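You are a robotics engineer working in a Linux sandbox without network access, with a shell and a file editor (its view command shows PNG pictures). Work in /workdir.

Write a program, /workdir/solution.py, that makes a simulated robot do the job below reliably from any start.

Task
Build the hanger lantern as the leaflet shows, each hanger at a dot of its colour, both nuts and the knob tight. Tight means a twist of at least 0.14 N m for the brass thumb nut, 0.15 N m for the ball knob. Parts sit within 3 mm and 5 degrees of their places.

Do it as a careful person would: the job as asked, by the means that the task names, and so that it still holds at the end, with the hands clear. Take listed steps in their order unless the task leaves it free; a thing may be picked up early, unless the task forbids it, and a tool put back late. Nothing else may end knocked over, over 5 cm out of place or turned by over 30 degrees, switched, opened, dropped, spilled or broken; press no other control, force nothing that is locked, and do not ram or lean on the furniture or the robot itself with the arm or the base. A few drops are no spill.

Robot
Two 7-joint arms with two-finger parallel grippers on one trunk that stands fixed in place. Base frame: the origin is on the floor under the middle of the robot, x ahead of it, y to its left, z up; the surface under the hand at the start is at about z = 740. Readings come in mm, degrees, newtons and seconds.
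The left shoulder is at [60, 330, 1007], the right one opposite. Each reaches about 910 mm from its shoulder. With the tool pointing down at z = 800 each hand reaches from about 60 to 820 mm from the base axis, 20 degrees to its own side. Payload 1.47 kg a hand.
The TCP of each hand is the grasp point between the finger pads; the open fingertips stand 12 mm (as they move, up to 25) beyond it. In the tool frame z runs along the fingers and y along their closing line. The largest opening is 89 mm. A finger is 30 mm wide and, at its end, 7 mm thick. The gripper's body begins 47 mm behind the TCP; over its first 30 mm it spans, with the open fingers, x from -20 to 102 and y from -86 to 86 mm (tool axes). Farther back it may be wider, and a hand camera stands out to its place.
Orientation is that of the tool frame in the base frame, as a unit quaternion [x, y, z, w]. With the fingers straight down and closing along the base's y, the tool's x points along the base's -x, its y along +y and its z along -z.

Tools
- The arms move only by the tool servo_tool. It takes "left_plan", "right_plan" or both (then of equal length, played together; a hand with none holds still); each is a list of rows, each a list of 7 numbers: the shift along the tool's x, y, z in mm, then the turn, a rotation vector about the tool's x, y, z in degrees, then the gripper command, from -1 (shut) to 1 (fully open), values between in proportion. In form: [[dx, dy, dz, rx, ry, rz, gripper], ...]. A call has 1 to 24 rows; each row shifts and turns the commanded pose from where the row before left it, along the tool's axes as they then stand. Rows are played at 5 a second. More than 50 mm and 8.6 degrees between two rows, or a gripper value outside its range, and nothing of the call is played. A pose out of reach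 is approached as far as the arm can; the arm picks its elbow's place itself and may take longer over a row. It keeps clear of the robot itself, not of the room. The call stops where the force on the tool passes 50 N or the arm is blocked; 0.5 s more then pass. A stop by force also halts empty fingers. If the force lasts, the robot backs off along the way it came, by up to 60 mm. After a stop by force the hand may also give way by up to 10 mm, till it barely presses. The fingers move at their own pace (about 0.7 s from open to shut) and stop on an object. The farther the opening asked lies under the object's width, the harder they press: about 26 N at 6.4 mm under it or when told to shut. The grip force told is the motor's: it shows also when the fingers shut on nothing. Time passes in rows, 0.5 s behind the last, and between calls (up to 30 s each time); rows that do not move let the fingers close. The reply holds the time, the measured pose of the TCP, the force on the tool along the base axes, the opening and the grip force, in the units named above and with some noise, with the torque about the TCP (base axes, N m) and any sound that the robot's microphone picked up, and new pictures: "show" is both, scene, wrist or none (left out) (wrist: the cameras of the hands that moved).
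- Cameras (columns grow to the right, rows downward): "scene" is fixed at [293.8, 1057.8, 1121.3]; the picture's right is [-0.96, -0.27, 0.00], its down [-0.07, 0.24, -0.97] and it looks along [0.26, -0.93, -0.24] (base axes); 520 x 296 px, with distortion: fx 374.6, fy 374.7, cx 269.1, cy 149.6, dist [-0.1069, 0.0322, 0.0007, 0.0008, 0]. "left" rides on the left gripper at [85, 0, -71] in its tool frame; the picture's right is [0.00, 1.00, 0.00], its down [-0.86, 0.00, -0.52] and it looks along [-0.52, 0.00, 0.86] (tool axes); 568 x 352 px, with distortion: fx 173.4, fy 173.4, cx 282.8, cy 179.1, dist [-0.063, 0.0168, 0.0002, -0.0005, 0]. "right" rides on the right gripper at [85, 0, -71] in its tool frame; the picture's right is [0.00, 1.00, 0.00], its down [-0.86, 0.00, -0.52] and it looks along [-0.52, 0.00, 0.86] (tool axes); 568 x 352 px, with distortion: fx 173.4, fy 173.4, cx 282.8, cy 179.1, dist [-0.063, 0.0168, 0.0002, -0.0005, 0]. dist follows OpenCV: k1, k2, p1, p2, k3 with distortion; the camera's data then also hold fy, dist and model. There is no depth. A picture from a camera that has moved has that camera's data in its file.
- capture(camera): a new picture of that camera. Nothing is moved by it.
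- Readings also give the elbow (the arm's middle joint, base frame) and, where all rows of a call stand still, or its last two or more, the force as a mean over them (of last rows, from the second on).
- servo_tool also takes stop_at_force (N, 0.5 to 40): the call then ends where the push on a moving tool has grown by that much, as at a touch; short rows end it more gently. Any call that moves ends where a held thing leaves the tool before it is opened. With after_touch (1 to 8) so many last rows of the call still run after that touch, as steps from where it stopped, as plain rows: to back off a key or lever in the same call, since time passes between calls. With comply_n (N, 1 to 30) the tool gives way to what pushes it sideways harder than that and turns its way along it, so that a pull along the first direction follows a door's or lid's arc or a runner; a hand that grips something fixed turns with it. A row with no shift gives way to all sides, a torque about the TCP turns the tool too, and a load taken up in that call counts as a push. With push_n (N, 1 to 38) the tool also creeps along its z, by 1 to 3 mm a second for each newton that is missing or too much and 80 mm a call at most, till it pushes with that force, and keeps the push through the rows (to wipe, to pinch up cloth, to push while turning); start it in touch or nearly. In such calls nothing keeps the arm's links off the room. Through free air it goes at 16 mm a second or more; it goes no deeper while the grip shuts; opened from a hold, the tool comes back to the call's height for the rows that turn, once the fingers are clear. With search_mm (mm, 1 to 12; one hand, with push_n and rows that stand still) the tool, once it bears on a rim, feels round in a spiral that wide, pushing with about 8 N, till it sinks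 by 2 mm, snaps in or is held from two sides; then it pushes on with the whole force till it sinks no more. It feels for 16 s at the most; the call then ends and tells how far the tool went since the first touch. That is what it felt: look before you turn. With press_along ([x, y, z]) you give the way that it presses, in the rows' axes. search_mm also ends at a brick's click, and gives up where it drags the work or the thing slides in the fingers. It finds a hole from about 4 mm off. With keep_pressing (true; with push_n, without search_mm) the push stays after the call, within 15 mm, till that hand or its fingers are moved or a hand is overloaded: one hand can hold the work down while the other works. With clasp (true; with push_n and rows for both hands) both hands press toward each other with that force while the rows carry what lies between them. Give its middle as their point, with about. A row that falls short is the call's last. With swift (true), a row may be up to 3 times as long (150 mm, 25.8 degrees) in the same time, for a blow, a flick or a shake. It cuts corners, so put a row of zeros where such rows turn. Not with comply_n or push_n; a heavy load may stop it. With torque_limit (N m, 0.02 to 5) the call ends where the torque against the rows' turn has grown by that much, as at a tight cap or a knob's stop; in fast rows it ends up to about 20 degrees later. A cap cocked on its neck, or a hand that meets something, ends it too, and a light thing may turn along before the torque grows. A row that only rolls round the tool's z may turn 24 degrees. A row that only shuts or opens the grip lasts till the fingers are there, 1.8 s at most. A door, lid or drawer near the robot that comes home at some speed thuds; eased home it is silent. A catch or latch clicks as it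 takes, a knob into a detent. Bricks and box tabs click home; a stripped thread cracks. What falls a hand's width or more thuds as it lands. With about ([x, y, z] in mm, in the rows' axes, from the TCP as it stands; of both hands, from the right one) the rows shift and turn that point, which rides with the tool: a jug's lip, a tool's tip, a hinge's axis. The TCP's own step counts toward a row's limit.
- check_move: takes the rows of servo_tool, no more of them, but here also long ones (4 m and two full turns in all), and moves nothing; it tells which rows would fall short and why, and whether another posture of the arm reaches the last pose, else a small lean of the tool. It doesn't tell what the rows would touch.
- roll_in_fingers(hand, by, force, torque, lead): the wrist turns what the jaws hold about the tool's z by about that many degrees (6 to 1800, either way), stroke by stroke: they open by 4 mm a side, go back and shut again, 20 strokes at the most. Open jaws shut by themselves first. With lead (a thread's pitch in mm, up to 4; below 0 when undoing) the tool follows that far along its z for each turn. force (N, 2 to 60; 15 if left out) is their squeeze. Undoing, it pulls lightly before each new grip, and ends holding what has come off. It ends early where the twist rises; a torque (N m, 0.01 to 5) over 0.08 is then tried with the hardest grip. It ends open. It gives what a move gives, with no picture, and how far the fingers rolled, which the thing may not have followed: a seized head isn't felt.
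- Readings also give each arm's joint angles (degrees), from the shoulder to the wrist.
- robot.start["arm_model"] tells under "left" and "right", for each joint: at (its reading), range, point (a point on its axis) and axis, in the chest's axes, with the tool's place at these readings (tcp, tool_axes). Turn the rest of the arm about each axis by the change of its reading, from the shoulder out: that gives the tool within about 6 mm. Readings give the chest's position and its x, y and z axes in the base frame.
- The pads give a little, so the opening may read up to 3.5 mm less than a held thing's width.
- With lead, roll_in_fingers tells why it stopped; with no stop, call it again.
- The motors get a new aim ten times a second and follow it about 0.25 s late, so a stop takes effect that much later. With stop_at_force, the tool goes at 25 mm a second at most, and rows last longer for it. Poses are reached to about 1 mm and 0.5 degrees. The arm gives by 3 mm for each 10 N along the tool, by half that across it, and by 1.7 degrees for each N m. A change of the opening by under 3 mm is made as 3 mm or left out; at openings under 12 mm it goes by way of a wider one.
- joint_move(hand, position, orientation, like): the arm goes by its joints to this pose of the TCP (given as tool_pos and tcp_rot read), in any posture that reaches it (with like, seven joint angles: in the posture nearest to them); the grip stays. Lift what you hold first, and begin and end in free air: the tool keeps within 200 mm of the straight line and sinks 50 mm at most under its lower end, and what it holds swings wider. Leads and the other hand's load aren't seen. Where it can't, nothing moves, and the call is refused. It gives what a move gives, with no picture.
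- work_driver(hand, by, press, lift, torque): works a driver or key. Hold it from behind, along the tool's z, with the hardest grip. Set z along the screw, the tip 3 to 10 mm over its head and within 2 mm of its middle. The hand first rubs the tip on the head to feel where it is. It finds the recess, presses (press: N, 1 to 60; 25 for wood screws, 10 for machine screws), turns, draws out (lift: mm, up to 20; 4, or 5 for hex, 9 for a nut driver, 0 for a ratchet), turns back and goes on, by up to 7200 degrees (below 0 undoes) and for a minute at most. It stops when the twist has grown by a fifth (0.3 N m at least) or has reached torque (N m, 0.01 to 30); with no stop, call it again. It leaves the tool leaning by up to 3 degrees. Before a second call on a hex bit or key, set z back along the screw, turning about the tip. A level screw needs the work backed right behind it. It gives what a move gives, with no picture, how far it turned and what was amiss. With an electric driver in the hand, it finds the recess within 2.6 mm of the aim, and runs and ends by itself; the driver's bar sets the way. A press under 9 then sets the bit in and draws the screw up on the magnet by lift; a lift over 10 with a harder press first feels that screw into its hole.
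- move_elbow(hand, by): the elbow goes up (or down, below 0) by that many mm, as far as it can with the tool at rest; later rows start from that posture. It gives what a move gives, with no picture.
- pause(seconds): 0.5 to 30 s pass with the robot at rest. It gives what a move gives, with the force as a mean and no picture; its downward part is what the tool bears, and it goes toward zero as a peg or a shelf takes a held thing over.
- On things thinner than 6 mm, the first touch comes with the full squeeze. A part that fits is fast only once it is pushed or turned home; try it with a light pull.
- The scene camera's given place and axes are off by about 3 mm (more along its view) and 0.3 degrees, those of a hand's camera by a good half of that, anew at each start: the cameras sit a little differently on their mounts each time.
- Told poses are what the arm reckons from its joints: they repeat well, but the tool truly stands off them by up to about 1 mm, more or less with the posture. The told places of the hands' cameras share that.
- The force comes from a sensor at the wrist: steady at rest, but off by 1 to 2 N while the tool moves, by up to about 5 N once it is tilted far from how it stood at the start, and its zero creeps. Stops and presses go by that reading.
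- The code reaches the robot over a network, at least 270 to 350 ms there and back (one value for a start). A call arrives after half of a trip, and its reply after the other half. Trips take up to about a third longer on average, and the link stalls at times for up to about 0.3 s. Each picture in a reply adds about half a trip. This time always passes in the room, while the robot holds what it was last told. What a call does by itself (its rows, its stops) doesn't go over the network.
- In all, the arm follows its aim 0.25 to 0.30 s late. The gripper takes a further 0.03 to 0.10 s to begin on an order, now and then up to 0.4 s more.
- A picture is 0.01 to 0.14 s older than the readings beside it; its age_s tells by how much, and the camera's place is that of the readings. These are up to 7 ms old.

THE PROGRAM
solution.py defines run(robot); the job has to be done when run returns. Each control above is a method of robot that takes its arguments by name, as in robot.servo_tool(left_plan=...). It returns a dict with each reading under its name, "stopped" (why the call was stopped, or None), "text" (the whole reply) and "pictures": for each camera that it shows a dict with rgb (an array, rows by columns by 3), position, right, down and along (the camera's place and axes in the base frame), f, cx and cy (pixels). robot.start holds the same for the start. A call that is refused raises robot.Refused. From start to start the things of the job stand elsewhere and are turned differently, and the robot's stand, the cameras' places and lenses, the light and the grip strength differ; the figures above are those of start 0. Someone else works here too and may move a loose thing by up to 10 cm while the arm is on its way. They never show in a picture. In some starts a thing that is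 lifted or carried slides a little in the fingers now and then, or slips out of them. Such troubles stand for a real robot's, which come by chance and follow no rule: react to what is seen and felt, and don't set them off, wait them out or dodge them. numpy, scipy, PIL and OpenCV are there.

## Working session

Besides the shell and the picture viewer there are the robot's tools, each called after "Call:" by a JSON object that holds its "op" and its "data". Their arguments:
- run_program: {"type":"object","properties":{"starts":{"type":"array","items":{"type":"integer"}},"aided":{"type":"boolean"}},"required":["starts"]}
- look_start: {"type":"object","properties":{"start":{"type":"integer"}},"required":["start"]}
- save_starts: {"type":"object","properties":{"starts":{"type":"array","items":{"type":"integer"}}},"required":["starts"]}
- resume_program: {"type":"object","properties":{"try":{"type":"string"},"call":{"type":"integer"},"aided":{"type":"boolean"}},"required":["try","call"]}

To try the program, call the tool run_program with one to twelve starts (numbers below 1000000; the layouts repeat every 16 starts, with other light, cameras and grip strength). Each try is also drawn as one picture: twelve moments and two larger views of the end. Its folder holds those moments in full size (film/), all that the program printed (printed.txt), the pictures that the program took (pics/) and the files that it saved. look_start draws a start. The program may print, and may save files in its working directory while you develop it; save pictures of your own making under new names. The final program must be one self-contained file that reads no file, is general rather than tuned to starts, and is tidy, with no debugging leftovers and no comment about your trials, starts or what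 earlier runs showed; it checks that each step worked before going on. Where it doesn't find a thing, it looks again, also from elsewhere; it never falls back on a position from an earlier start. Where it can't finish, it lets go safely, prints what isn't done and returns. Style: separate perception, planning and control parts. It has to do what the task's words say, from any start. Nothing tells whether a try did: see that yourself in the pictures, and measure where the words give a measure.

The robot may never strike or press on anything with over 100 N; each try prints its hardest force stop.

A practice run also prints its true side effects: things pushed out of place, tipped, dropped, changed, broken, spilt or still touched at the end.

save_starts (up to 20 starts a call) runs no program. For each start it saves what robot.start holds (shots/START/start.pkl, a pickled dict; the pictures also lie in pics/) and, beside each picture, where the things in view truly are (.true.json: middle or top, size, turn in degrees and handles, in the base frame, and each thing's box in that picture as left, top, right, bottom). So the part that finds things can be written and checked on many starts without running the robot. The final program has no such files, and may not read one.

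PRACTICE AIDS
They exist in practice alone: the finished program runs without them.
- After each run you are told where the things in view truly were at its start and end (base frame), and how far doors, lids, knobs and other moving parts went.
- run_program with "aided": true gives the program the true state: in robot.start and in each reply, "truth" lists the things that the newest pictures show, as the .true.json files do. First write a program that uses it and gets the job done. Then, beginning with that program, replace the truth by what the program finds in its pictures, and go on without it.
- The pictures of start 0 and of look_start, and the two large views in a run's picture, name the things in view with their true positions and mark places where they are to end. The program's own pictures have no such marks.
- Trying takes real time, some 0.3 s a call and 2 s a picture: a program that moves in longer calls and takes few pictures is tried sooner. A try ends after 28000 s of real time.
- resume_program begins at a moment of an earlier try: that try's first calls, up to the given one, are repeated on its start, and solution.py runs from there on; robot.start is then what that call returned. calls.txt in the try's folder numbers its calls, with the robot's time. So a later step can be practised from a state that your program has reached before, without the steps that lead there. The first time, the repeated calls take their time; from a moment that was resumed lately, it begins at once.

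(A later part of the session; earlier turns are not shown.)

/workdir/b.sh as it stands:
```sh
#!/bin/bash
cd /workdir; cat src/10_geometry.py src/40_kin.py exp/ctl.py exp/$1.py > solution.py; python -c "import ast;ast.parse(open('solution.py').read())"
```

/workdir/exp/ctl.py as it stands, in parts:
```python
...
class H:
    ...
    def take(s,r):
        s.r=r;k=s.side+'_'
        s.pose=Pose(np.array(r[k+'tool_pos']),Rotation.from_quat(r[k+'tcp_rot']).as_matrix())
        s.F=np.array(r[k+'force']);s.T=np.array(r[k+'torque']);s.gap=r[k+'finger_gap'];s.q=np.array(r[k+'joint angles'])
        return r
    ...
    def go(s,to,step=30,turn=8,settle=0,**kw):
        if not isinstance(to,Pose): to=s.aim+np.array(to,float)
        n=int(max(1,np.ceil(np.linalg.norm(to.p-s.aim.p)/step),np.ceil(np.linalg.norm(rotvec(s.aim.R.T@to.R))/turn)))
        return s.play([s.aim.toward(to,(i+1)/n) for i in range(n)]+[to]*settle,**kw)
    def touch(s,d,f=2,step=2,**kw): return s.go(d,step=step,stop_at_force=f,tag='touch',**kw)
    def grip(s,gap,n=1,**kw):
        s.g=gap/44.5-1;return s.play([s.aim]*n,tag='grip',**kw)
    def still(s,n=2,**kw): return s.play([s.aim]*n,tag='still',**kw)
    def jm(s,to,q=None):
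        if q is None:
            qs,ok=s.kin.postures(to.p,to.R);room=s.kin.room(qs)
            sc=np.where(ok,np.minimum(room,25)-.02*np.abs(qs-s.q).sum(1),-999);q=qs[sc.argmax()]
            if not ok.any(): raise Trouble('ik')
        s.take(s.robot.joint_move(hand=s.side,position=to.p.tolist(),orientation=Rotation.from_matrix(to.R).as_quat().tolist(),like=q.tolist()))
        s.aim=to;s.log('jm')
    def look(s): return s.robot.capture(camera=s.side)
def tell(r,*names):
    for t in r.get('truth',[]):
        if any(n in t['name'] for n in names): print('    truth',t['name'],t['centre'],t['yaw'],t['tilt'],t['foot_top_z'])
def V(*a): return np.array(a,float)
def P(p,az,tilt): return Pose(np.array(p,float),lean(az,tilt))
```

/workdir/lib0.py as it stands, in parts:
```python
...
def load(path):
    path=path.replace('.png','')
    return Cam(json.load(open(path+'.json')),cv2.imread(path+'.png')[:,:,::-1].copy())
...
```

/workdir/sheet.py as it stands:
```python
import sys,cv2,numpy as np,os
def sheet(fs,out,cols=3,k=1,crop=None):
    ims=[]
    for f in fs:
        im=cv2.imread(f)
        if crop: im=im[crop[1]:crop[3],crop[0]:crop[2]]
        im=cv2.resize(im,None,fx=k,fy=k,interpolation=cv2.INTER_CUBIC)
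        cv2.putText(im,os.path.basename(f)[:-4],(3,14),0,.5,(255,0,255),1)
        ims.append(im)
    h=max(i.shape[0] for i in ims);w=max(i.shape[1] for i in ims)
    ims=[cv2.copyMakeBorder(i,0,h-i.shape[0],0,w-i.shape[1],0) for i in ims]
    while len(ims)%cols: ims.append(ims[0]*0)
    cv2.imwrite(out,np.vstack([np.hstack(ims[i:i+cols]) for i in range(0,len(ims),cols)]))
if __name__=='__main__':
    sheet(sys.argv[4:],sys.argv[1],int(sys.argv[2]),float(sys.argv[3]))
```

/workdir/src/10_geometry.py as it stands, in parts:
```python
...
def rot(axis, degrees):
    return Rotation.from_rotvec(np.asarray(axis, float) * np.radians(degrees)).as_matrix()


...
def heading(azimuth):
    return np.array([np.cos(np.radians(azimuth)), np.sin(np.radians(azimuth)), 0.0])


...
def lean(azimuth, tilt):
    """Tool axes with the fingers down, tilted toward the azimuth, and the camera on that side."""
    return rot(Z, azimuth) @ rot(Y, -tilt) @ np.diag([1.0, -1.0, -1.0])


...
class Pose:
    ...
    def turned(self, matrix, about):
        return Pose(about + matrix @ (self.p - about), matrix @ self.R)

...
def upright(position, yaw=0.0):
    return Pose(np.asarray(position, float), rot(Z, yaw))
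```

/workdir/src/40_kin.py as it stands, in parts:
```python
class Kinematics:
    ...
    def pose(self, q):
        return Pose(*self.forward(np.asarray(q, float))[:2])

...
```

View /workdir/v/a.png

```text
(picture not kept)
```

View /workdir/v/leaf.png

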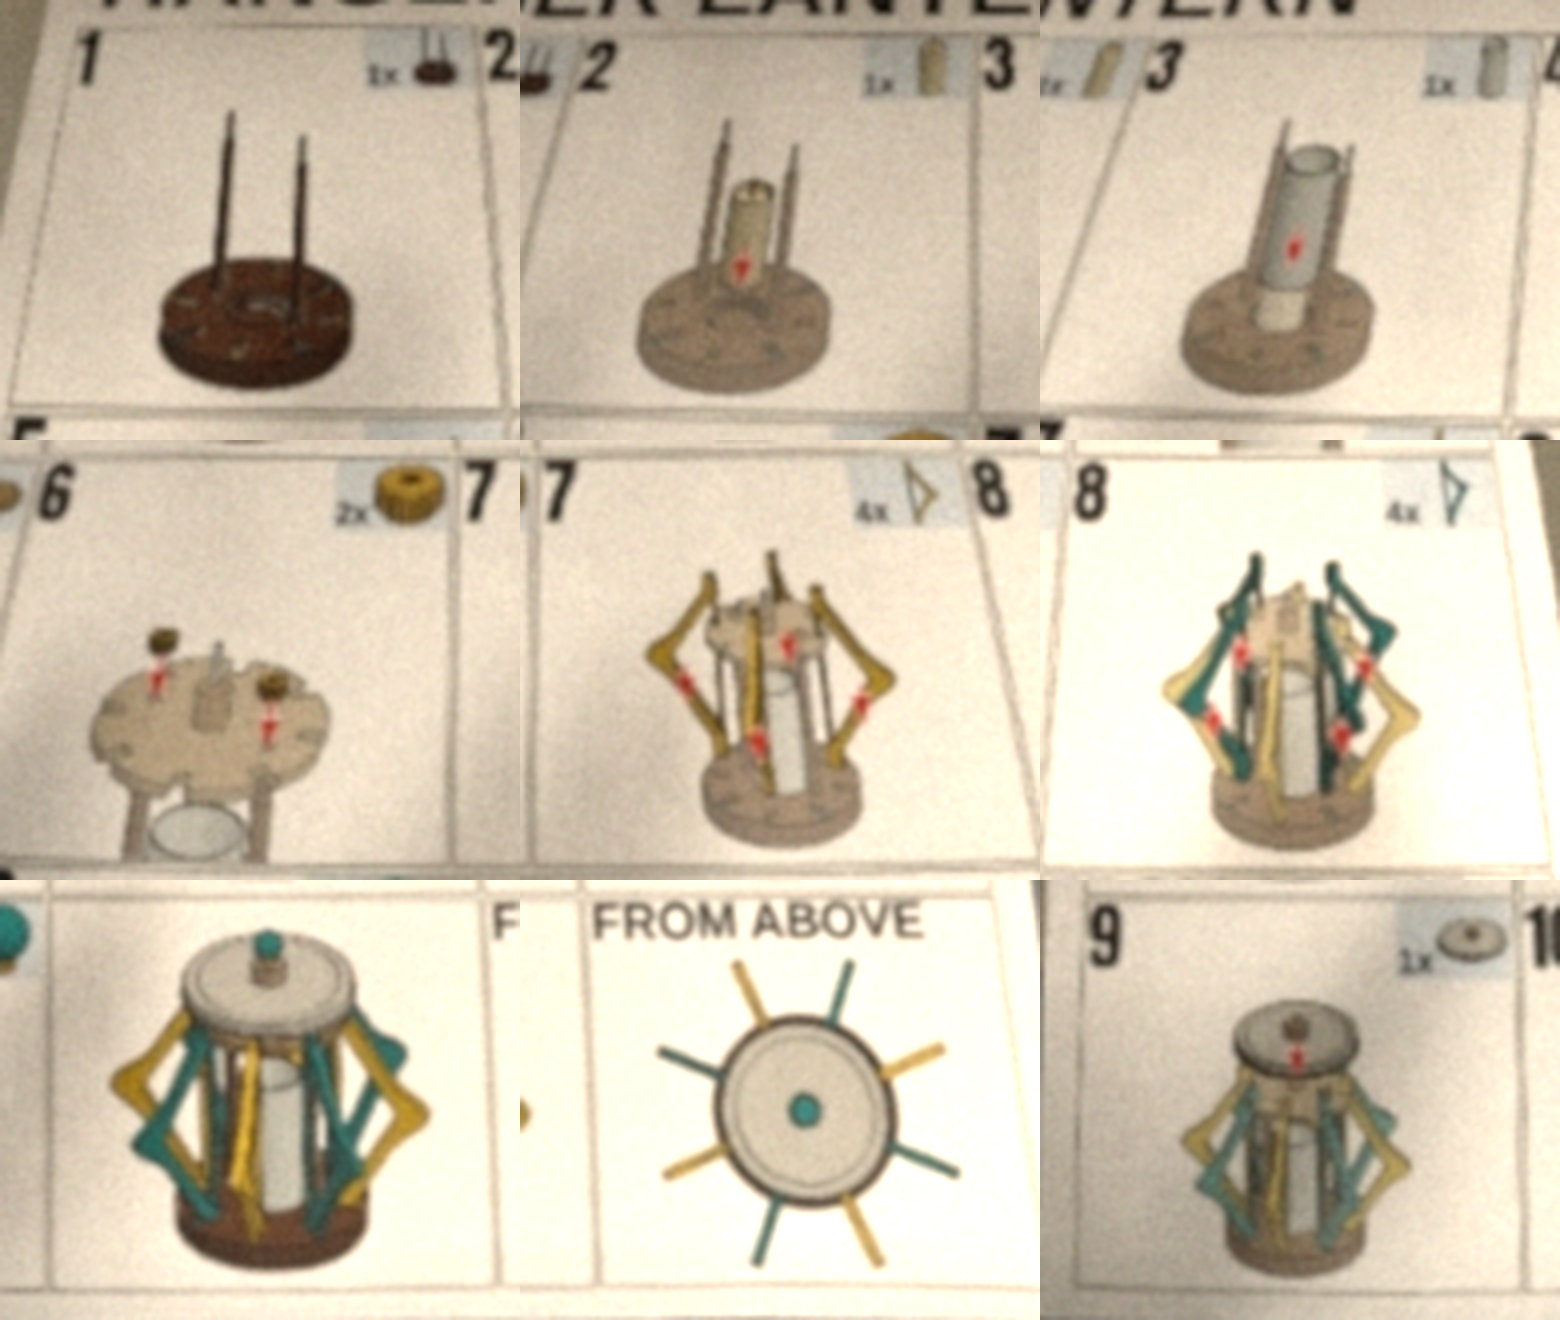

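```bash
cd /workdir; tail -12 runs/009_start0/calls.txt | cut -c1-150; tail -8 runs/009_start0/printed.txt | cut -c1-260; python - <<'E'
import pickle,numpy as np
np.set_printoptions(precision=1,suppress=True)
s=pickle.load(open('shots/0/start.pkl','rb'))
print(s['arm_model']['right']['range'])
E
cat > exp/e5.py <<'E'
import sys
B=V(567.5,4.5,0)
def run(robot):
    sys.stdout=open('log.txt','w',buffering=1)
    L=H(robot,'left',gap=30);R=H(robot,'right')
    L.go(V(0,0,50));L.jm(P([430,300,1100],0,10))
    Rr=lean(90,20);G=Pose(V(0,0,234)-25*Rr[:,2],Rr)
    h=upright([414.5,-220,751.5])
    R.grip(36);R.jm(h@G+70*Z);R.go(h@G+35*Z,settle=1,show='wrist');tell(R.go(h@G,step=12,settle=2,show='wrist'),'base','disc')
    tell(R.grip(0,show='wrist'),'yellow')
    tell(R.go(36*Z,step=9,settle=1,show='wrist'),'yellow')
    R.go(upright([414.5,-135,787])@G);R.go(upright([560,-125,787])@G,settle=1,show='wrist')
    az=-67.5
    def at(r,t,z): return upright(B+r*heading(az)+t*heading(az+90)+z*Z,az)@G
    R.go(at(110,0,787),settle=1,show='wrist')
    R.go(at(90,0,783),settle=2,show='both')
    tell(R.go(at(67.7,0,783),step=6,settle=2,show='wrist',stop_at_force=3),'yellow','base','disc')
    for r,t in ((0,0),(0,1),(0,-1),(0,2),(0,-2),(0,3),(0,-3),(1.5,0),(-1,0),(3,0)):
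        print('--- offset',r,t)
        R.go(at(67.7+r,t,783),step=10,settle=1)
        x=R.touch(-35*Z,f=4,step=3,show='wrist');print('   foot z',(R.pose@G.inv).p[2])
        tell(x,'base')
        R.go(Pose(V(*R.aim.p[:2],at(0,0,783).p[2]),R.aim.R),step=10)
E
./b.sh e5
```

```text
77 162.5 s servo_tool
78 164.1 s servo_tool
79 166.3 s servo_tool
80 169.4 s joint_move
81 170.9 s servo_tool
82 174.9 s servo_tool
83 194.0 s roll_in_fingers
84 194.3 s capture
85 222.4 s roll_in_fingers
86 222.7 s capture
87 249.8 s roll_in_fingers
88 250.2 s capture
    truth brass thumb nut [568.0, 51.0, 992.0] -111.0 0 [986.0, 998.0]
    truth brass thumb nut [464.0, 144.0, 755.0] -61.0 0 [749.0, 761.0]
l roll p [ 567.4   51.2 1014.7] err [0. 0. 0.] [0. 0. 0.] F [-0.2 -0.3 -0.1] T [0.06, -0.04, 0.01] gap 29.6 q [12, 21, 21, 83, -8, 76, -57] t 222.4 fingers rolled: 360.0 strokes: 4
    truth brass thumb nut [568.0, 52.0, 991.0] -110.0 0 [985.0, 997.0]
    truth brass thumb nut [464.0, 144.0, 755.0] -61.0 0 [749.0, 761.0]
l roll p [ 567.1   50.8 1014. ] err [0. 0. 0.] [0. 0. 0.] F [-0.8 -0.1 -0.1] T [0.03, -0.13, 0.0] gap 29.6 q [12, 21, 20, 84, -7, 76, -57] t 249.8 fingers rolled: 360.0 strokes: 4
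    truth brass thumb nut [568.0, 52.0, 990.0] -109.0 0 [984.0, 996.0]
    truth brass thumb nut [464.0, 144.0, 755.0] -61.0 0 [749.0, 761.0]
[[-175.0, 175.0], [-116.0, 118.0], [-175.0, 175.0], [-3.0, 181.0], [-175.0, 175.0], [-95.0, 178.0], [-175.0, 175.0]]
```

Call:
{"op": "resume_program", "data": {"try": "009_start0", "call": 88, "aided": true}}

```text
start 0: the program ran to its end; ended at 328 s after 43 calls; force stops 0; side effects: lantern hanger0 is still touched; picture: runs/013_start0/film.png
truly, at the start (base frame, mm): battery candle middle [425.0, 74.0, 799.0], turned -23.0 degrees; frosted sleeve middle [667.0, 210.0, 816.0], turned -90.0 degrees; wooden bead middle [405.0, 138.0, 757.0], turned 82.0 degrees; wooden bead middle [381.0, 244.0, 757.0], turned -171.0 degrees; slotted disc middle [434.0, 399.0, 790.0], turned -18.0 degrees; yellow hanger middle [453.0, -220.0, 877.0], turned 0.0 degrees; teal hanger middle [453.0, -275.0, 877.0], turned 0.0 degrees; yellow hanger middle [453.0, -330.0, 877.0], turned 0.0 degrees; teal hanger middle [453.0, -385.0, 877.0], turned 0.0 degrees; yellow hanger middle [593.0, -220.0, 877.0], turned 0.0 degrees; teal hanger middle [593.0, -275.0, 877.0], turned 0.0 degrees; yellow hanger middle [593.0, -330.0, 877.0], turned 0.0 degrees; teal hanger middle [593.0, -385.0, 877.0], turned 0.0 degrees; tin lid middle [642.0, 353.0, 766.0], turned -90.0 degrees; brass thumb nut middle [506.0, 222.0, 755.0], turned 137.0 degrees; brass thumb nut middle [464.0, 144.0, 755.0], turned -61.0 degrees
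truly, at the end (base frame, mm): frosted sleeve middle [567.0, 5.0, 838.0], turned -113.0 degrees; wooden bead middle [568.0, 51.0, 963.0], turned -172.0 degrees; slotted disc middle [567.0, 6.0, 1004.0], turned -92.0 degrees; yellow hanger middle [605.0, -96.0, 910.0], turned -68.0 degrees; teal hanger middle [453.0, -275.0, 877.0], turned 0.0 degrees; yellow hanger middle [453.0, -330.0, 877.0], turned 0.0 degrees; teal hanger middle [453.0, -385.0, 877.0], turned 0.0 degrees; yellow hanger middle [593.0, -220.0, 877.0], turned 0.0 degrees; teal hanger middle [593.0, -275.0, 877.0], turned 0.0 degrees; yellow hanger middle [593.0, -330.0, 877.0], turned 0.0 degrees; teal hanger middle [593.0, -385.0, 877.0], turned 0.0 degrees; tin lid middle [642.0, 353.0, 766.0], turned -90.0 degrees; brass thumb nut middle [568.0, 51.0, 990.0], turned -109.0 degrees; brass thumb nut middle [464.0, 144.0, 755.0], turned -61.0 degrees; ball knob middle [585.0, 178.0, 764.0], turned 95.0 degrees; lantern base middle [567.0, 5.0, 870.0], turned -91.0 degrees
```

```bash
cd /workdir; grep -v "truth yellow hanger \[\(453\|593\)" runs/013_start0/log.txt | sed 's/ q \[[^]]*\]//; s/ err [^F]*F/ F/' | cut -c1-200; ls runs/013_start0/pics | grep png | tr '\n' ' '
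```

```text
l go p [ 566.5   50.9 1063.9] F [-0.4 -0.3 -0.3] T [0.07, -0.08, 0.01] gap 29.6 t 251.6
l jm p [ 430.1  300.6 1100.2] F [-0.6 -0.3 -0.2] T [0.07, -0.11, 0.01] gap 29.6 t 253.9
r grip p [ 380.1 -230.3 1120. ] F [-0.2  0.3  0.2] T [-0.05, -0.03, -0.01] gap 36.0 t 255.3
r jm p [ 414.6 -228.4 1079.3] F [-0.2 -0.1  0.8] T [-0.01, -0.04, -0.01] gap 36.0 t 258.2
r go p [ 414.9 -228.4 1043.5] F [-0.1 -0.4  0.8] T [0.02, -0.01, -0.01] gap 36.0 t 259.6
r go p [ 414.4 -228.8 1008.7] F [-0.3 -0.3  0.4] T [0.03, -0.05, -0.02] gap 36.0 t 261.6
    truth slotted disc [568.0, 6.0, 1004.0] -90.0 0 [971.0, 1037.0]
r grip p [ 414.3 -228.8 1008.7] F [-0.2  0.   0.8] T [-0.04, -0.03, -0.01] gap 15.9 t 263.1
    truth yellow hanger [451.0, -220.0, 878.0] 0.0 0 [752.0, 1003.0]
r go p [ 414.6 -228.5 1045.1] F [-0.4 -0.6  0.1] T [0.05, -0.04, -0.02] gap 15.9 t 265.1
    truth yellow hanger [452.0, -220.0, 914.0] 0.0 0 [789.0, 1039.0]
r go p [ 414.  -143.1 1044.4] F [-0.1 -0.6 -0.3] T [0.08, -0.01, -0.01] gap 15.9 t 266.7
r go p [ 560.1 -133.5 1044.1] F [-0.3 -0.3  0.1] T [0.02, -0.03, -0.02] gap 15.9 t 268.7
r go p [ 602.1 -100.6 1044.6] F [ 0.5 -1.3 -0.3] T [0.18, 0.08, 0.07] gap 15.9 t 271.9
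r go p [ 594.   -82.2 1040.7] F [ 0.4 -0.7  0.2] T [0.1, 0.08, 0.04] gap 15.9 t 273.4
r go p [ 585.9  -61.2 1041.3] F [ 0.3 -1.4 -0.1] T [0.19, 0.06, 0.06] gap 15.9 t 275.9
    truth slotted disc [568.0, 6.0, 1004.0] -90.0 0 [971.0, 1037.0]
    truth yellow hanger [608.0, -92.0, 910.0] -68.0 0 [785.0, 1035.0]
    truth lantern base [568.0, 6.0, 870.0] -91.0 0 [749.0, 991.0]
--- offset 0 0
r go p [ 585.9  -61.3 1041.2] F [ 0.3 -1.4 -0.1] T [0.19, 0.06, 0.06] gap 15.9 t 277.3
r touch p [ 585.8  -61.3 1009.3] F [ 0.1 -1.2  1.4] T [0.17, 0.08, 0.06] gap 15.9 t 280.9 stopped in row 12 (right hand): the force on the tool changed by as much as was asked; the commanded pose now 
   foot z 751.8282901392049
    truth lantern base [568.0, 6.0, 870.0] -91.0 0 [749.0, 991.0]
r go p [ 585.4  -60.8 1040.2] F [ 0.4 -1.  -0.1] T [0.15, 0.08, 0.06] gap 15.9 t 282.7
--- offset 0 1
r go p [ 586.3  -60.5 1039.9] F [ 0.7 -1.2 -0.2] T [0.17, 0.13, 0.06] gap 15.9 t 284.0
r touch p [ 586.5  -60.5 1009.3] F [ 0.7 -1.   1.1] T [0.16, 0.13, 0.07] gap 15.9 t 287.9 stopped in row 12 (right hand): the force on the tool changed by as much as was asked; the commanded pose now 
   foot z 751.8282901392049
    truth lantern base [568.0, 6.0, 870.0] -91.0 0 [749.0, 991.0]
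r go p [ 586.8  -60.8 1040.5] F [ 0.7 -0.6 -0.1] T [0.09, 0.12, 0.03] gap 15.9 t 289.7
--- offset 0 -1
r go p [ 584.7  -61.5 1040.5] F [ 0.4 -0.7 -0.3] T [0.1, 0.06, 0.03] gap 15.9 t 290.9
r touch p [ 584.8  -61.8 1015.8] F [ 2.1 -0.8  0.8] T [0.14, 0.03, 0.04] gap 15.9 t 294.0 stopped in row 11 (right hand): the force on the tool changed by as much as was asked; the commanded pose now 
   foot z 758.3604895696615
    truth lantern base [568.0, 6.0, 870.0] -91.0 0 [749.0, 991.0]
r go p [ 584.2  -61.8 1040.2] F [ 0.6 -0.8  0.1] T [0.11, 0.12, 0.04] gap 15.9 t 295.6
--- offset 0 2
r go p [ 587.3  -60.6 1040.6] F [ 0.5 -1.   0.3] T [0.14, 0.13, 0.05] gap 15.9 t 296.9
r touch p [ 587.5  -60.5 1032.9] F [ 0.7 -1.1  0.6] T [0.19, 0.01, 0.07] gap 15.9 t 298.8 stopped in row 6 (right hand): the force on the tool changed by as much as was asked; the commanded pose now l
   foot z 775.441030797652
    truth lantern base [568.0, 6.0, 870.0] -91.0 0 [749.0, 991.0]
r go p [ 587.4  -60.4 1040.4] F [ 0.6 -0.9  0. ] T [0.12, 0.11, 0.04] gap 15.9 t 300.0
--- offset 0 -2
r go p [ 583.8  -61.6 1040.4] F [ 1.  -0.9  0.2] T [0.12, 0.18, 0.06] gap 15.9 t 301.3
r touch p [ 582.9  -61.7 1032.9] F [ 0.5 -0.8  0.9] T [0.12, 0.07, 0.04] gap 15.9 t 303.2 stopped in row 6 (right hand): the force on the tool changed by as much as was asked; the commanded pose now l
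   foot z 775.463948005995
    truth lantern base [568.0, 6.0, 870.0] -91.0 0 [749.0, 991.0]
r go p [ 583.   -61.8 1040. ] F [ 0.8 -0.8 -0.2] T [0.13, 0.08, 0.05] gap 15.9 t 304.4
--- offset 0 3
r go p [ 588.2  -60.3 1040.1] F [ 0.4 -1.2 -0.3] T [0.16, 0.09, 0.06] gap 15.9 t 305.7
r touch p [ 587.5  -60.  1015.7] F [ 0.8 -0.8 -0.4] T [0.08, 0.03, 0.04] gap 15.9 t 308.7 stopped in row 11 (right hand): the force on the tool changed by as much as was asked; the commanded pose now 
   foot z 758.187055801521
    truth lantern base [568.0, 6.0, 870.0] -91.0 0 [749.0, 991.0]
r go p [ 588.1  -59.9 1040.9] F [ 0.4 -0.7 -0.3] T [0.11, 0.06, 0.03] gap 15.9 t 310.3
--- offset 0 -3
r go p [ 582.7  -62.5 1041.3] F [ 1.7 -0.5  0. ] T [0.15, 0.04, 0.03] gap 15.9 t 311.6
r touch p [ 582.4  -61.9 1032.9] F [ 0.8 -1.1  1. ] T [0.19, 0.02, 0.06] gap 15.9 t 313.6 stopped in row 6 (right hand): the force on the tool changed by as much as was asked; the commanded pose now l
   foot z 775.4116122581377
    truth lantern base [568.0, 5.0, 870.0] -91.0 0 [749.0, 991.0]
r go p [ 582.5  -62.  1040.4] F [ 0.9 -0.5 -0.2] T [0.1, 0.1, 0.03] gap 15.9 t 314.8
--- offset 1.5 0
r go p [ 585.5  -62.3 1040.5] F [ 0.4 -1.  -0.1] T [0.13, 0.09, 0.05] gap 15.9 t 316.1
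r touch p [ 585.9  -62.4 1032.8] F [ 0.8 -0.7  0.4] T [0.12, 0.02, 0.03] gap 15.9 t 318.0 stopped in row 5 (right hand): the force on the tool changed by as much as was asked; the commanded pose now l
   foot z 775.3116122581375
    truth lantern base [567.0, 5.0, 870.0] -91.0 0 [749.0, 991.0]
r go p [ 585.5  -62.4 1039.7] F [ 0.6 -0.8 -0.3] T [0.13, 0.08, 0.04] gap 15.9 t 319.2
--- offset -1 0
r go p [ 584.2  -60.9 1040. ] F [ 0.6 -1.1  0.2] T [0.16, 0.13, 0.06] gap 15.9 t 320.4
r touch p [ 584.8  -60.4 1032.8] F [ 0.5 -1.2  0.6] T [0.19, 0.02, 0.05] gap 15.9 t 322.4 stopped in row 6 (right hand): the force on the tool changed by as much as was asked; the commanded pose now l
   foot z 775.3066768070453
    truth lantern base [567.0, 5.0, 870.0] -91.0 0 [749.0, 991.0]
r go p [ 584.7  -60.7 1040.1] F [ 0.8 -1.2 -0.1] T [0.17, 0.13, 0.07] gap 15.9 t 323.6
--- offset 3 0
r go p [ 585.7  -64.  1040.1] F [ 0.5 -0.7  0. ] T [0.09, 0.11, 0.03] gap 15.9 t 324.8
r touch p [ 586.2  -63.6 1032.5] F [ 0.6 -0.9  0.9] T [0.17, 0.02, 0.06] gap 15.9 t 326.8 stopped in row 6 (right hand): the force on the tool changed by as much as was asked; the commanded pose now l
   foot z 775.0066768070453
    truth lantern base [567.0, 5.0, 870.0] -91.0 0 [749.0, 991.0]
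r go p [ 586.1  -63.7 1041.1] F [ 0.5 -1.4 -0.1] T [0.21, 0.09, 0.07] gap 15.9 t 328.0
119_left.png 124_right.png 125_right.png 126_right.png 128_right.png 130_right.png 131_right.png 132_right.png 132_scene.png 133_right.png 135_right.png 138_right.png 142_right.png 145_right.png 148_right.png 152_right.png 155_right.png 158_right.png 162_right.png 165_right.png 
```

```bash
cd /workdir; grep "^r " runs/013_start0/log.txt | sed 's/ p \[[^]]*\]//; s/ F .*q/ q/' | cut -c1-110 | head -24; cd runs/013_start0/pics; python ../../../sheet.py ../../../v/a.png 3 1.1 124_right.png 125_right.png 126_right.png 128_right.png 130_right.png 131_right.png 132_right.png 133_right.png 135_right.png
```

```text
r grip err [ 0.  -0.1  0. ] [0. 0. 0.] q [18, -27, 0, 117, 0, 89, -3] t 255.3
r jm err [0.1 0.2 0.3] [-0.1  0.  -0.2] q [5, -24, -1, 124, 20, 79, -90] t 258.2
r go err [ 0.4  0.2 -0.5] [-0.  -0.  -0.3] q [5, -24, -1, 130, 20, 74, -91] t 259.6
r go err [-0.1 -0.2 -0.3] [-0.  -0.  -0.3] q [5, -23, -1, 135, 21, 68, -93] t 261.6
r grip err [-0.2 -0.2 -0.3] [-0.1  0.  -0.1] q [5, -23, -1, 135, 21, 68, -93] t 263.1
r go err [0.1 0.1 0.1] [-0.1  0.  -0.1] q [5, -24, -1, 130, 20, 74, -91] t 265.1
r go err [-0.5  0.5 -0.1] [-0.1 -0.   0.1] q [10, -21, 7, 128, 23, 69, -81] t 266.7
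r go err [ 0.1  0.1 -0.4] [-0.1  0.  -0.1] q [9, 7, 5, 99, 20, 70, -82] t 268.7
r go err [ 0.4 -0.2  0.1] [ 0.2 -0.2 -0.1] q [17, 6, 6, 104, -1, 50, 1] t 271.9
r go err [-0.  -0.3  0.2] [ 0.1 -0.   0. ] q [19, 6, 7, 104, -2, 50, 4] t 273.4
r go err [0.4 0.1 0.8] [ 0.1 -0.   0. ] q [20, 7, 8, 103, -3, 50, 7] t 275.9
r go err [0.4 0.  0.7] [ 0.1 -0.   0. ] q [20, 7, 8, 103, -3, 50, 7] t 277.3
r touch err [ 0.3  0.  -0. ] [ 0.3 -0.   0. ] q [20, 8, 8, 107, -4, 45, 7] t 280.9 stopped in row 12 (right ha
r go err [-0.1  0.5 -0.3] [ 0.3 -0.   0. ] q [20, 7, 8, 104, -3, 50, 7] t 282.7
r go err [-0.1  0.4 -0.6] [ 0.1 -0.   0. ] q [20, 7, 8, 103, -4, 50, 7] t 284.0
r touch err [ 0.1  0.4 -0. ] [ 0.3 -0.   0. ] q [20, 8, 8, 107, -4, 45, 7] t 287.9 stopped in row 12 (right ha
r go err [0.4 0.1 0. ] [ 0.3 -0.   0. ] q [20, 7, 8, 103, -3, 50, 7] t 289.7
r go err [0.1 0.2 0. ] [ 0.1 -0.   0. ] q [20, 7, 8, 104, -3, 50, 7] t 290.9
r touch err [ 0.2 -0.1 -0. ] [ 0.2 -0.3 -0.1] q [20, 7, 8, 107, -4, 46, 7] t 294.0 stopped in row 11 (right ha
r go err [-0.4 -0.1 -0.3] [0.2 0.1 0.1] q [20, 6, 8, 104, -3, 50, 7] t 295.6
r go err [-0.1 -0.   0.1] [ 0.1 -0.   0. ] q [20, 7, 8, 103, -4, 50, 7] t 296.9
r touch err [ 0.1  0.1 -0. ] [ 0.2 -0.2 -0. ] q [20, 7, 8, 104, -4, 48, 7] t 298.8 stopped in row 6 (right han
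r go err [ 0.   0.2 -0.1] [ 0.1 -0.   0. ] q [20, 7, 8, 103, -4, 50, 7] t 300.0
r go err [ 0.1  0.5 -0.1] [ 0.1 -0.   0. ] q [20, 6, 8, 104, -3, 50, 7] t 301.3
```

View /workdir/v/a.png

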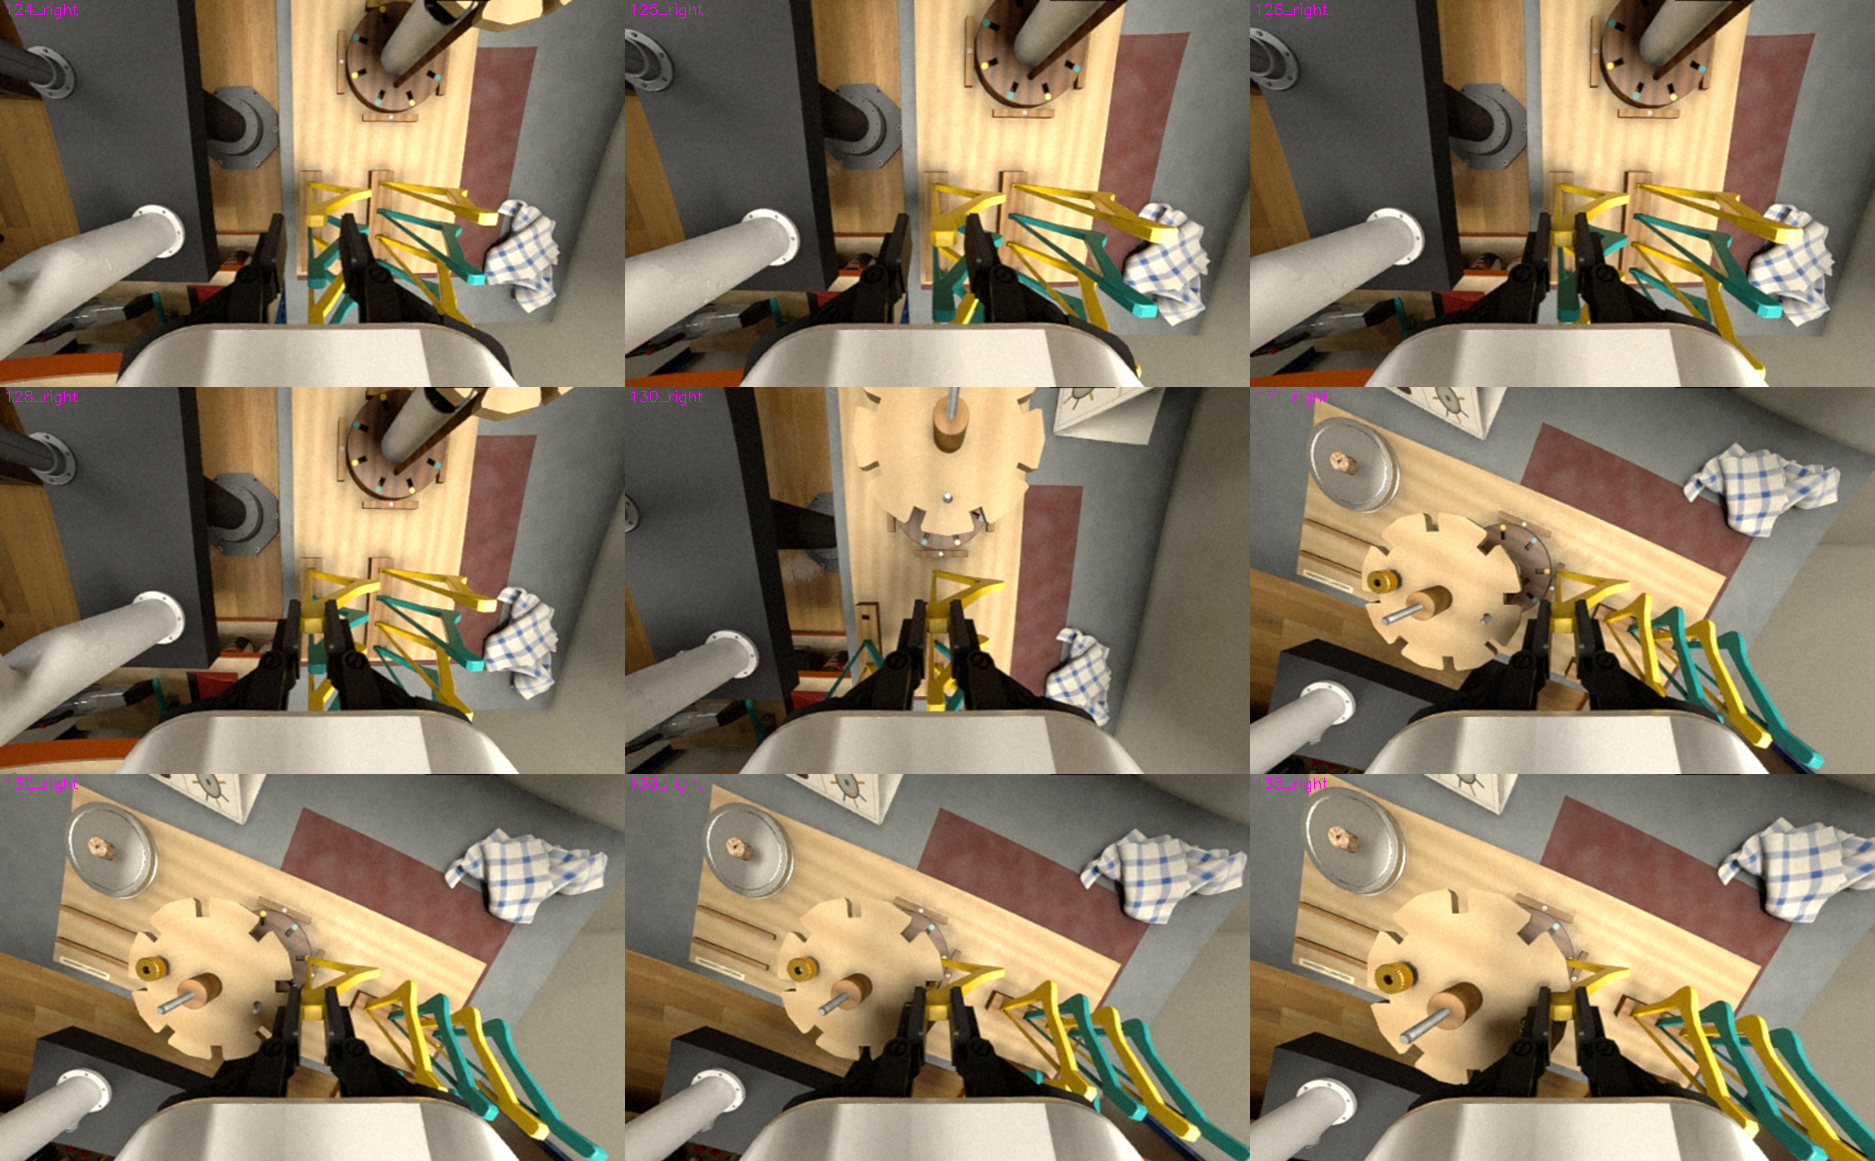

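```bash
cd /workdir; python - <<'E'
import cv2,numpy as np
def crop(f,x,y,w,h,k):
    im=cv2.imread(f)[y:y+h,x:x+w]
    return cv2.resize(im,None,fx=k,fy=k,interpolation=cv2.INTER_CUBIC)
a=crop('runs/004_start0/pics/059_right.png',55,15,180,125,5)
b=crop('runs/004_start0/pics/059_right.png',235,15,180,125,5)
c=crop('runs/013_start0/pics/132_right.png',235,125,120,100,6.25)
d=crop('runs/013_start0/pics/130_right.png',205,35,168,100,6.25)
cv2.imwrite('v/a.png',np.vstack([np.hstack([a,b]),np.hstack([c,d])]))
E
```

```text
(no output)
```

View /workdir/v/a.png

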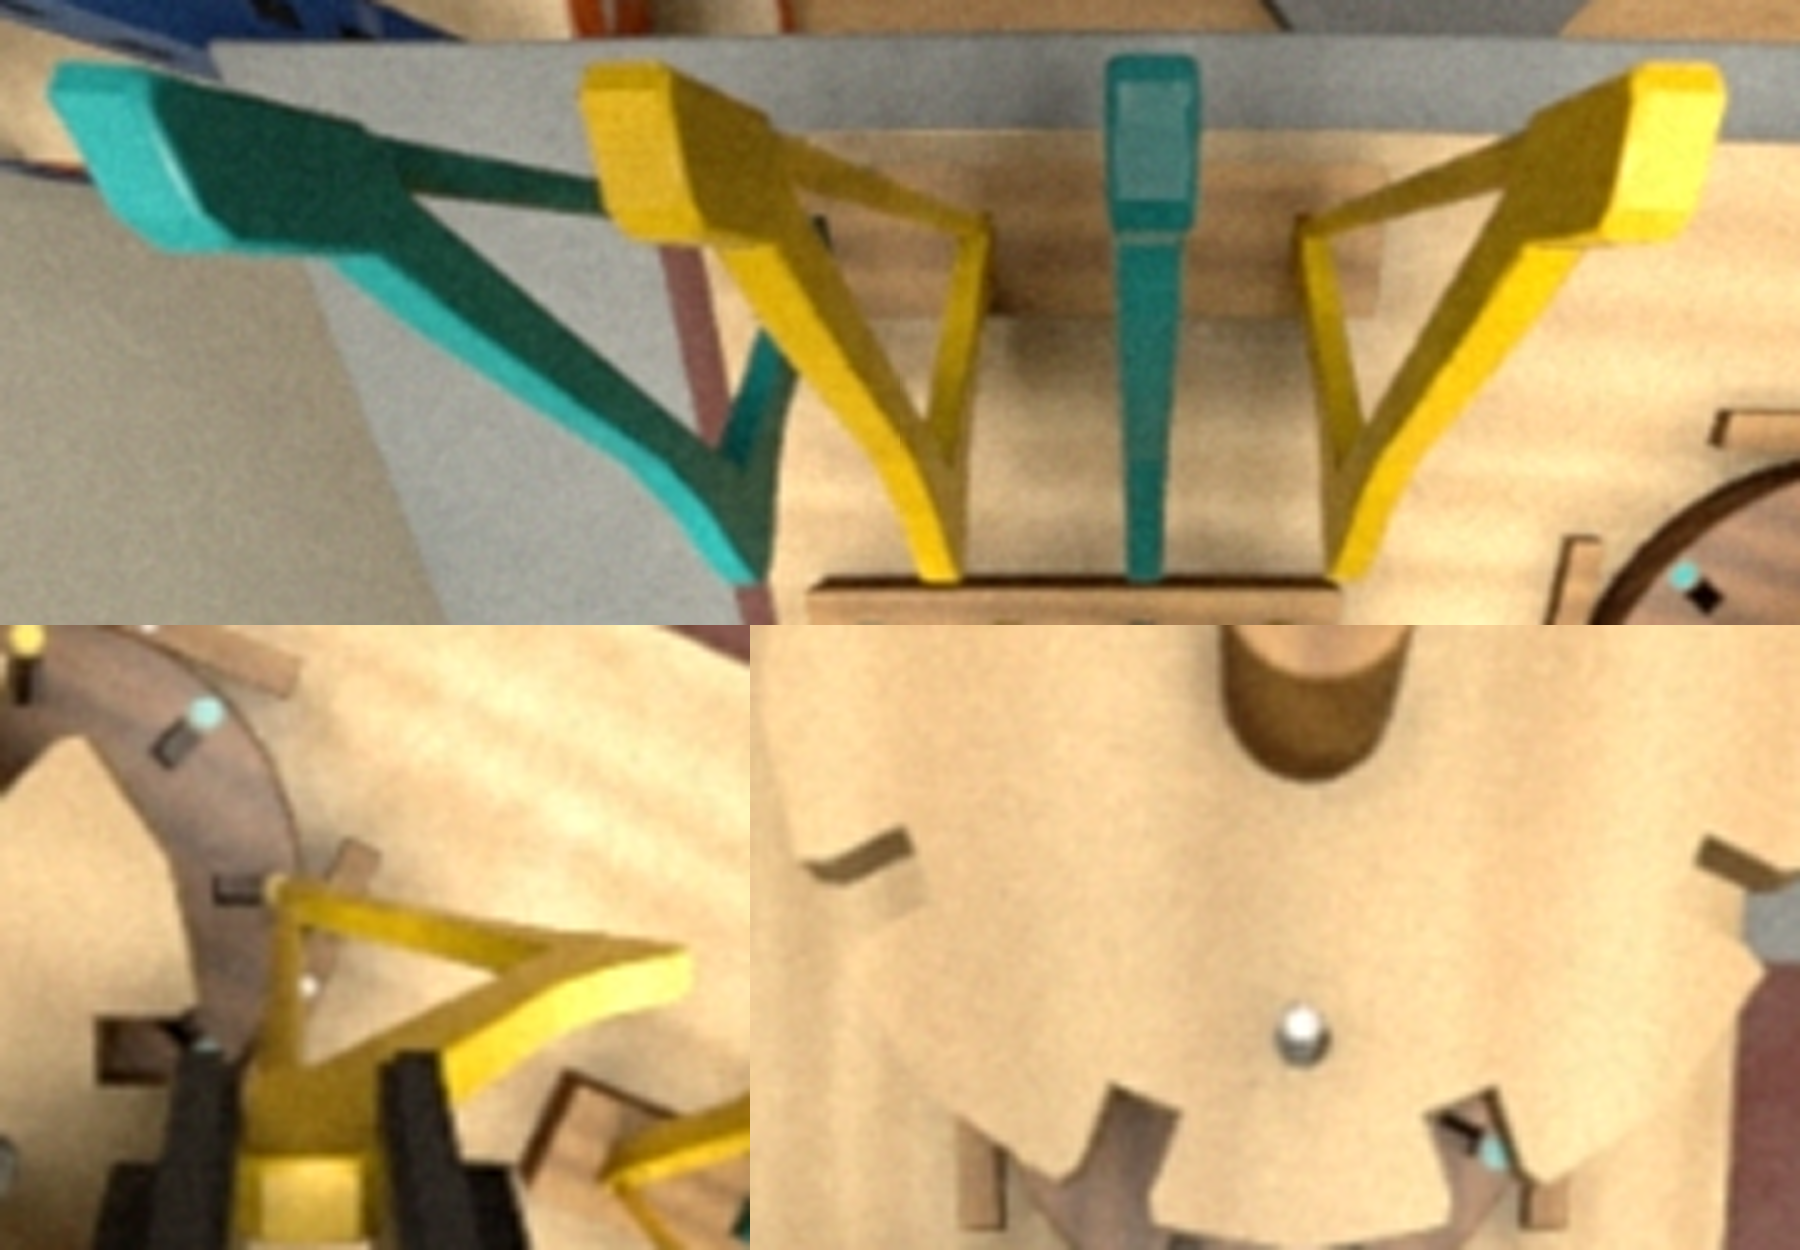

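```bash
cd /workdir
cat > exp/e6.py <<'E'
import sys
B=V(567.5,4.5,0)
def rows(deg,dz,gap,n): return [[0,0,dz/n,0,0,deg/n,gap/44.5-1]]*n
def tighten(L,top,name,n=22,step=6):
    L.g=-1;L.still(3)
    for i in range(n):
        L.go(L.aim.turned(rot(Z,-step),L.aim.p),settle=3,tag='tight')
        if abs(L.T[2])>top:break
    tell(L.look(),name,'base')
def run(robot):
    sys.stdout=open('log.txt','w',buffering=1)
    L=H(robot,'left',gap=30);R=H(robot,'right')
    c=V(567.6,51.0,0)
    L.go(V(0,0,40));z=984+27
    L.jm(P(c+(z+40)*Z,140,0));L.go(P(c+z*Z,140,0),settle=1)
    for i in range(12):
        plan=rows(0,0,14,1)+rows(120,1/3,14,5)+rows(0,0,14,1)+rows(0,0,26,1)+rows(-120,0,26,5)
        r=L.take(robot.servo_tool(left_plan=plan));L.aim=L.aim-Z/3
    tell(L.look(),'nut')
    for i in range(5):
        L.grip(0);L.still(3)
        done=False
        for k in range(6):
            L.go(L.aim.turned(rot(Z,-20),L.aim.p)-Z*20/360,turn=24,settle=3,tag='turn')
            if abs(L.T[2])>.45: done=True;break
        tell(L.look(),'nut','base')
        L.grip(26)
        if done:break
        L.go(L.aim.turned(rot(Z,120),L.aim.p),turn=24)
    tell(L.go(60*Z,show='wrist'),'nut','base','disc')
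    L.jm(P([430,300,1100],0,10))
    # turn lantern
    g=P(B+[0,0,1009],0,10)
    R.grip(36);R.jm(g+70*Z);R.go(g+45*Z,settle=1,show='wrist');R.go(g,step=15,settle=1);R.grip(0)
    R.still(3)
    R.go(g.turned(rot(Z,45),B),settle=0);tell(R.go(g.turned(rot(Z,90),B),settle=3,show='wrist'),'base','disc')
    tell(R.go(g,settle=3,show='wrist'),'base','disc')
    R.grip(36);tell(R.go(60*Z,show='wrist'),'base','disc');R.jm(P([380,-230,1120],20,0))
    # lid
    g=P([642,353,791.5],0,0)
    L.grip(45);L.jm(g+110*Z);L.go(g+50*Z,settle=1,show='wrist');L.go(g,step=15,settle=1,show='wrist');L.grip(0)
    tell(L.go(100*Z,show='wrist'),'lid');L.go(V(-40,-50,190))
    g=P(B+[0,0.5,1037+42.5+6],-25,0)
    L.jm(g+10*Z);tell(L.go(g,settle=2,show='both'),'lid','disc')
    tell(L.touch(-70*Z,step=4,f=3,show='both'),'lid')
    L.grip(42);tell(L.go(40*Z,step=15,show='both'),'lid','base')
    L.jm(P([500,250,1080],-10,0))
    g=P([585,178,786],0,0)
    L.jm(g+150*Z);L.grip(38);L.go(g+35*Z,settle=1,show='wrist');L.go(g,step=12,settle=1,show='wrist');L.grip(0)
    tell(L.go(100*Z,show='wrist'),'knob');L.go(V(-20,60,200))
    g=P(B+[0,0.5,1037+37+6],100,0)
    L.jm(g+10*Z);tell(L.go(g,settle=2,show='both'),'knob','lid')
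    tell(L.touch(-25*Z,step=1,show='both'),'knob')
    for i in range(24):
        L.grip(0)
        for k in range(2):
            L.go(L.aim.turned(rot(Z,-120),L.aim.p)-Z/3,turn=24,settle=3,tag='turn',torque_limit=.13)
            if L.r['stopped']:break
        if i%2==0: tell(L.look(),'knob','base')
        if L.r['stopped'] or abs(L.T[2])>.1: break
        L.grip(31)
        for k in range(2): L.go(L.aim.turned(rot(Z,120),L.aim.p),turn=24,tag='back')
    tighten(L,.45,'knob',n=10,step=10)
    L.grip(40);tell(L.go(40*Z,show='both'),'knob','base','lid')
E
./b.sh e6
```

```text
(no output)
```

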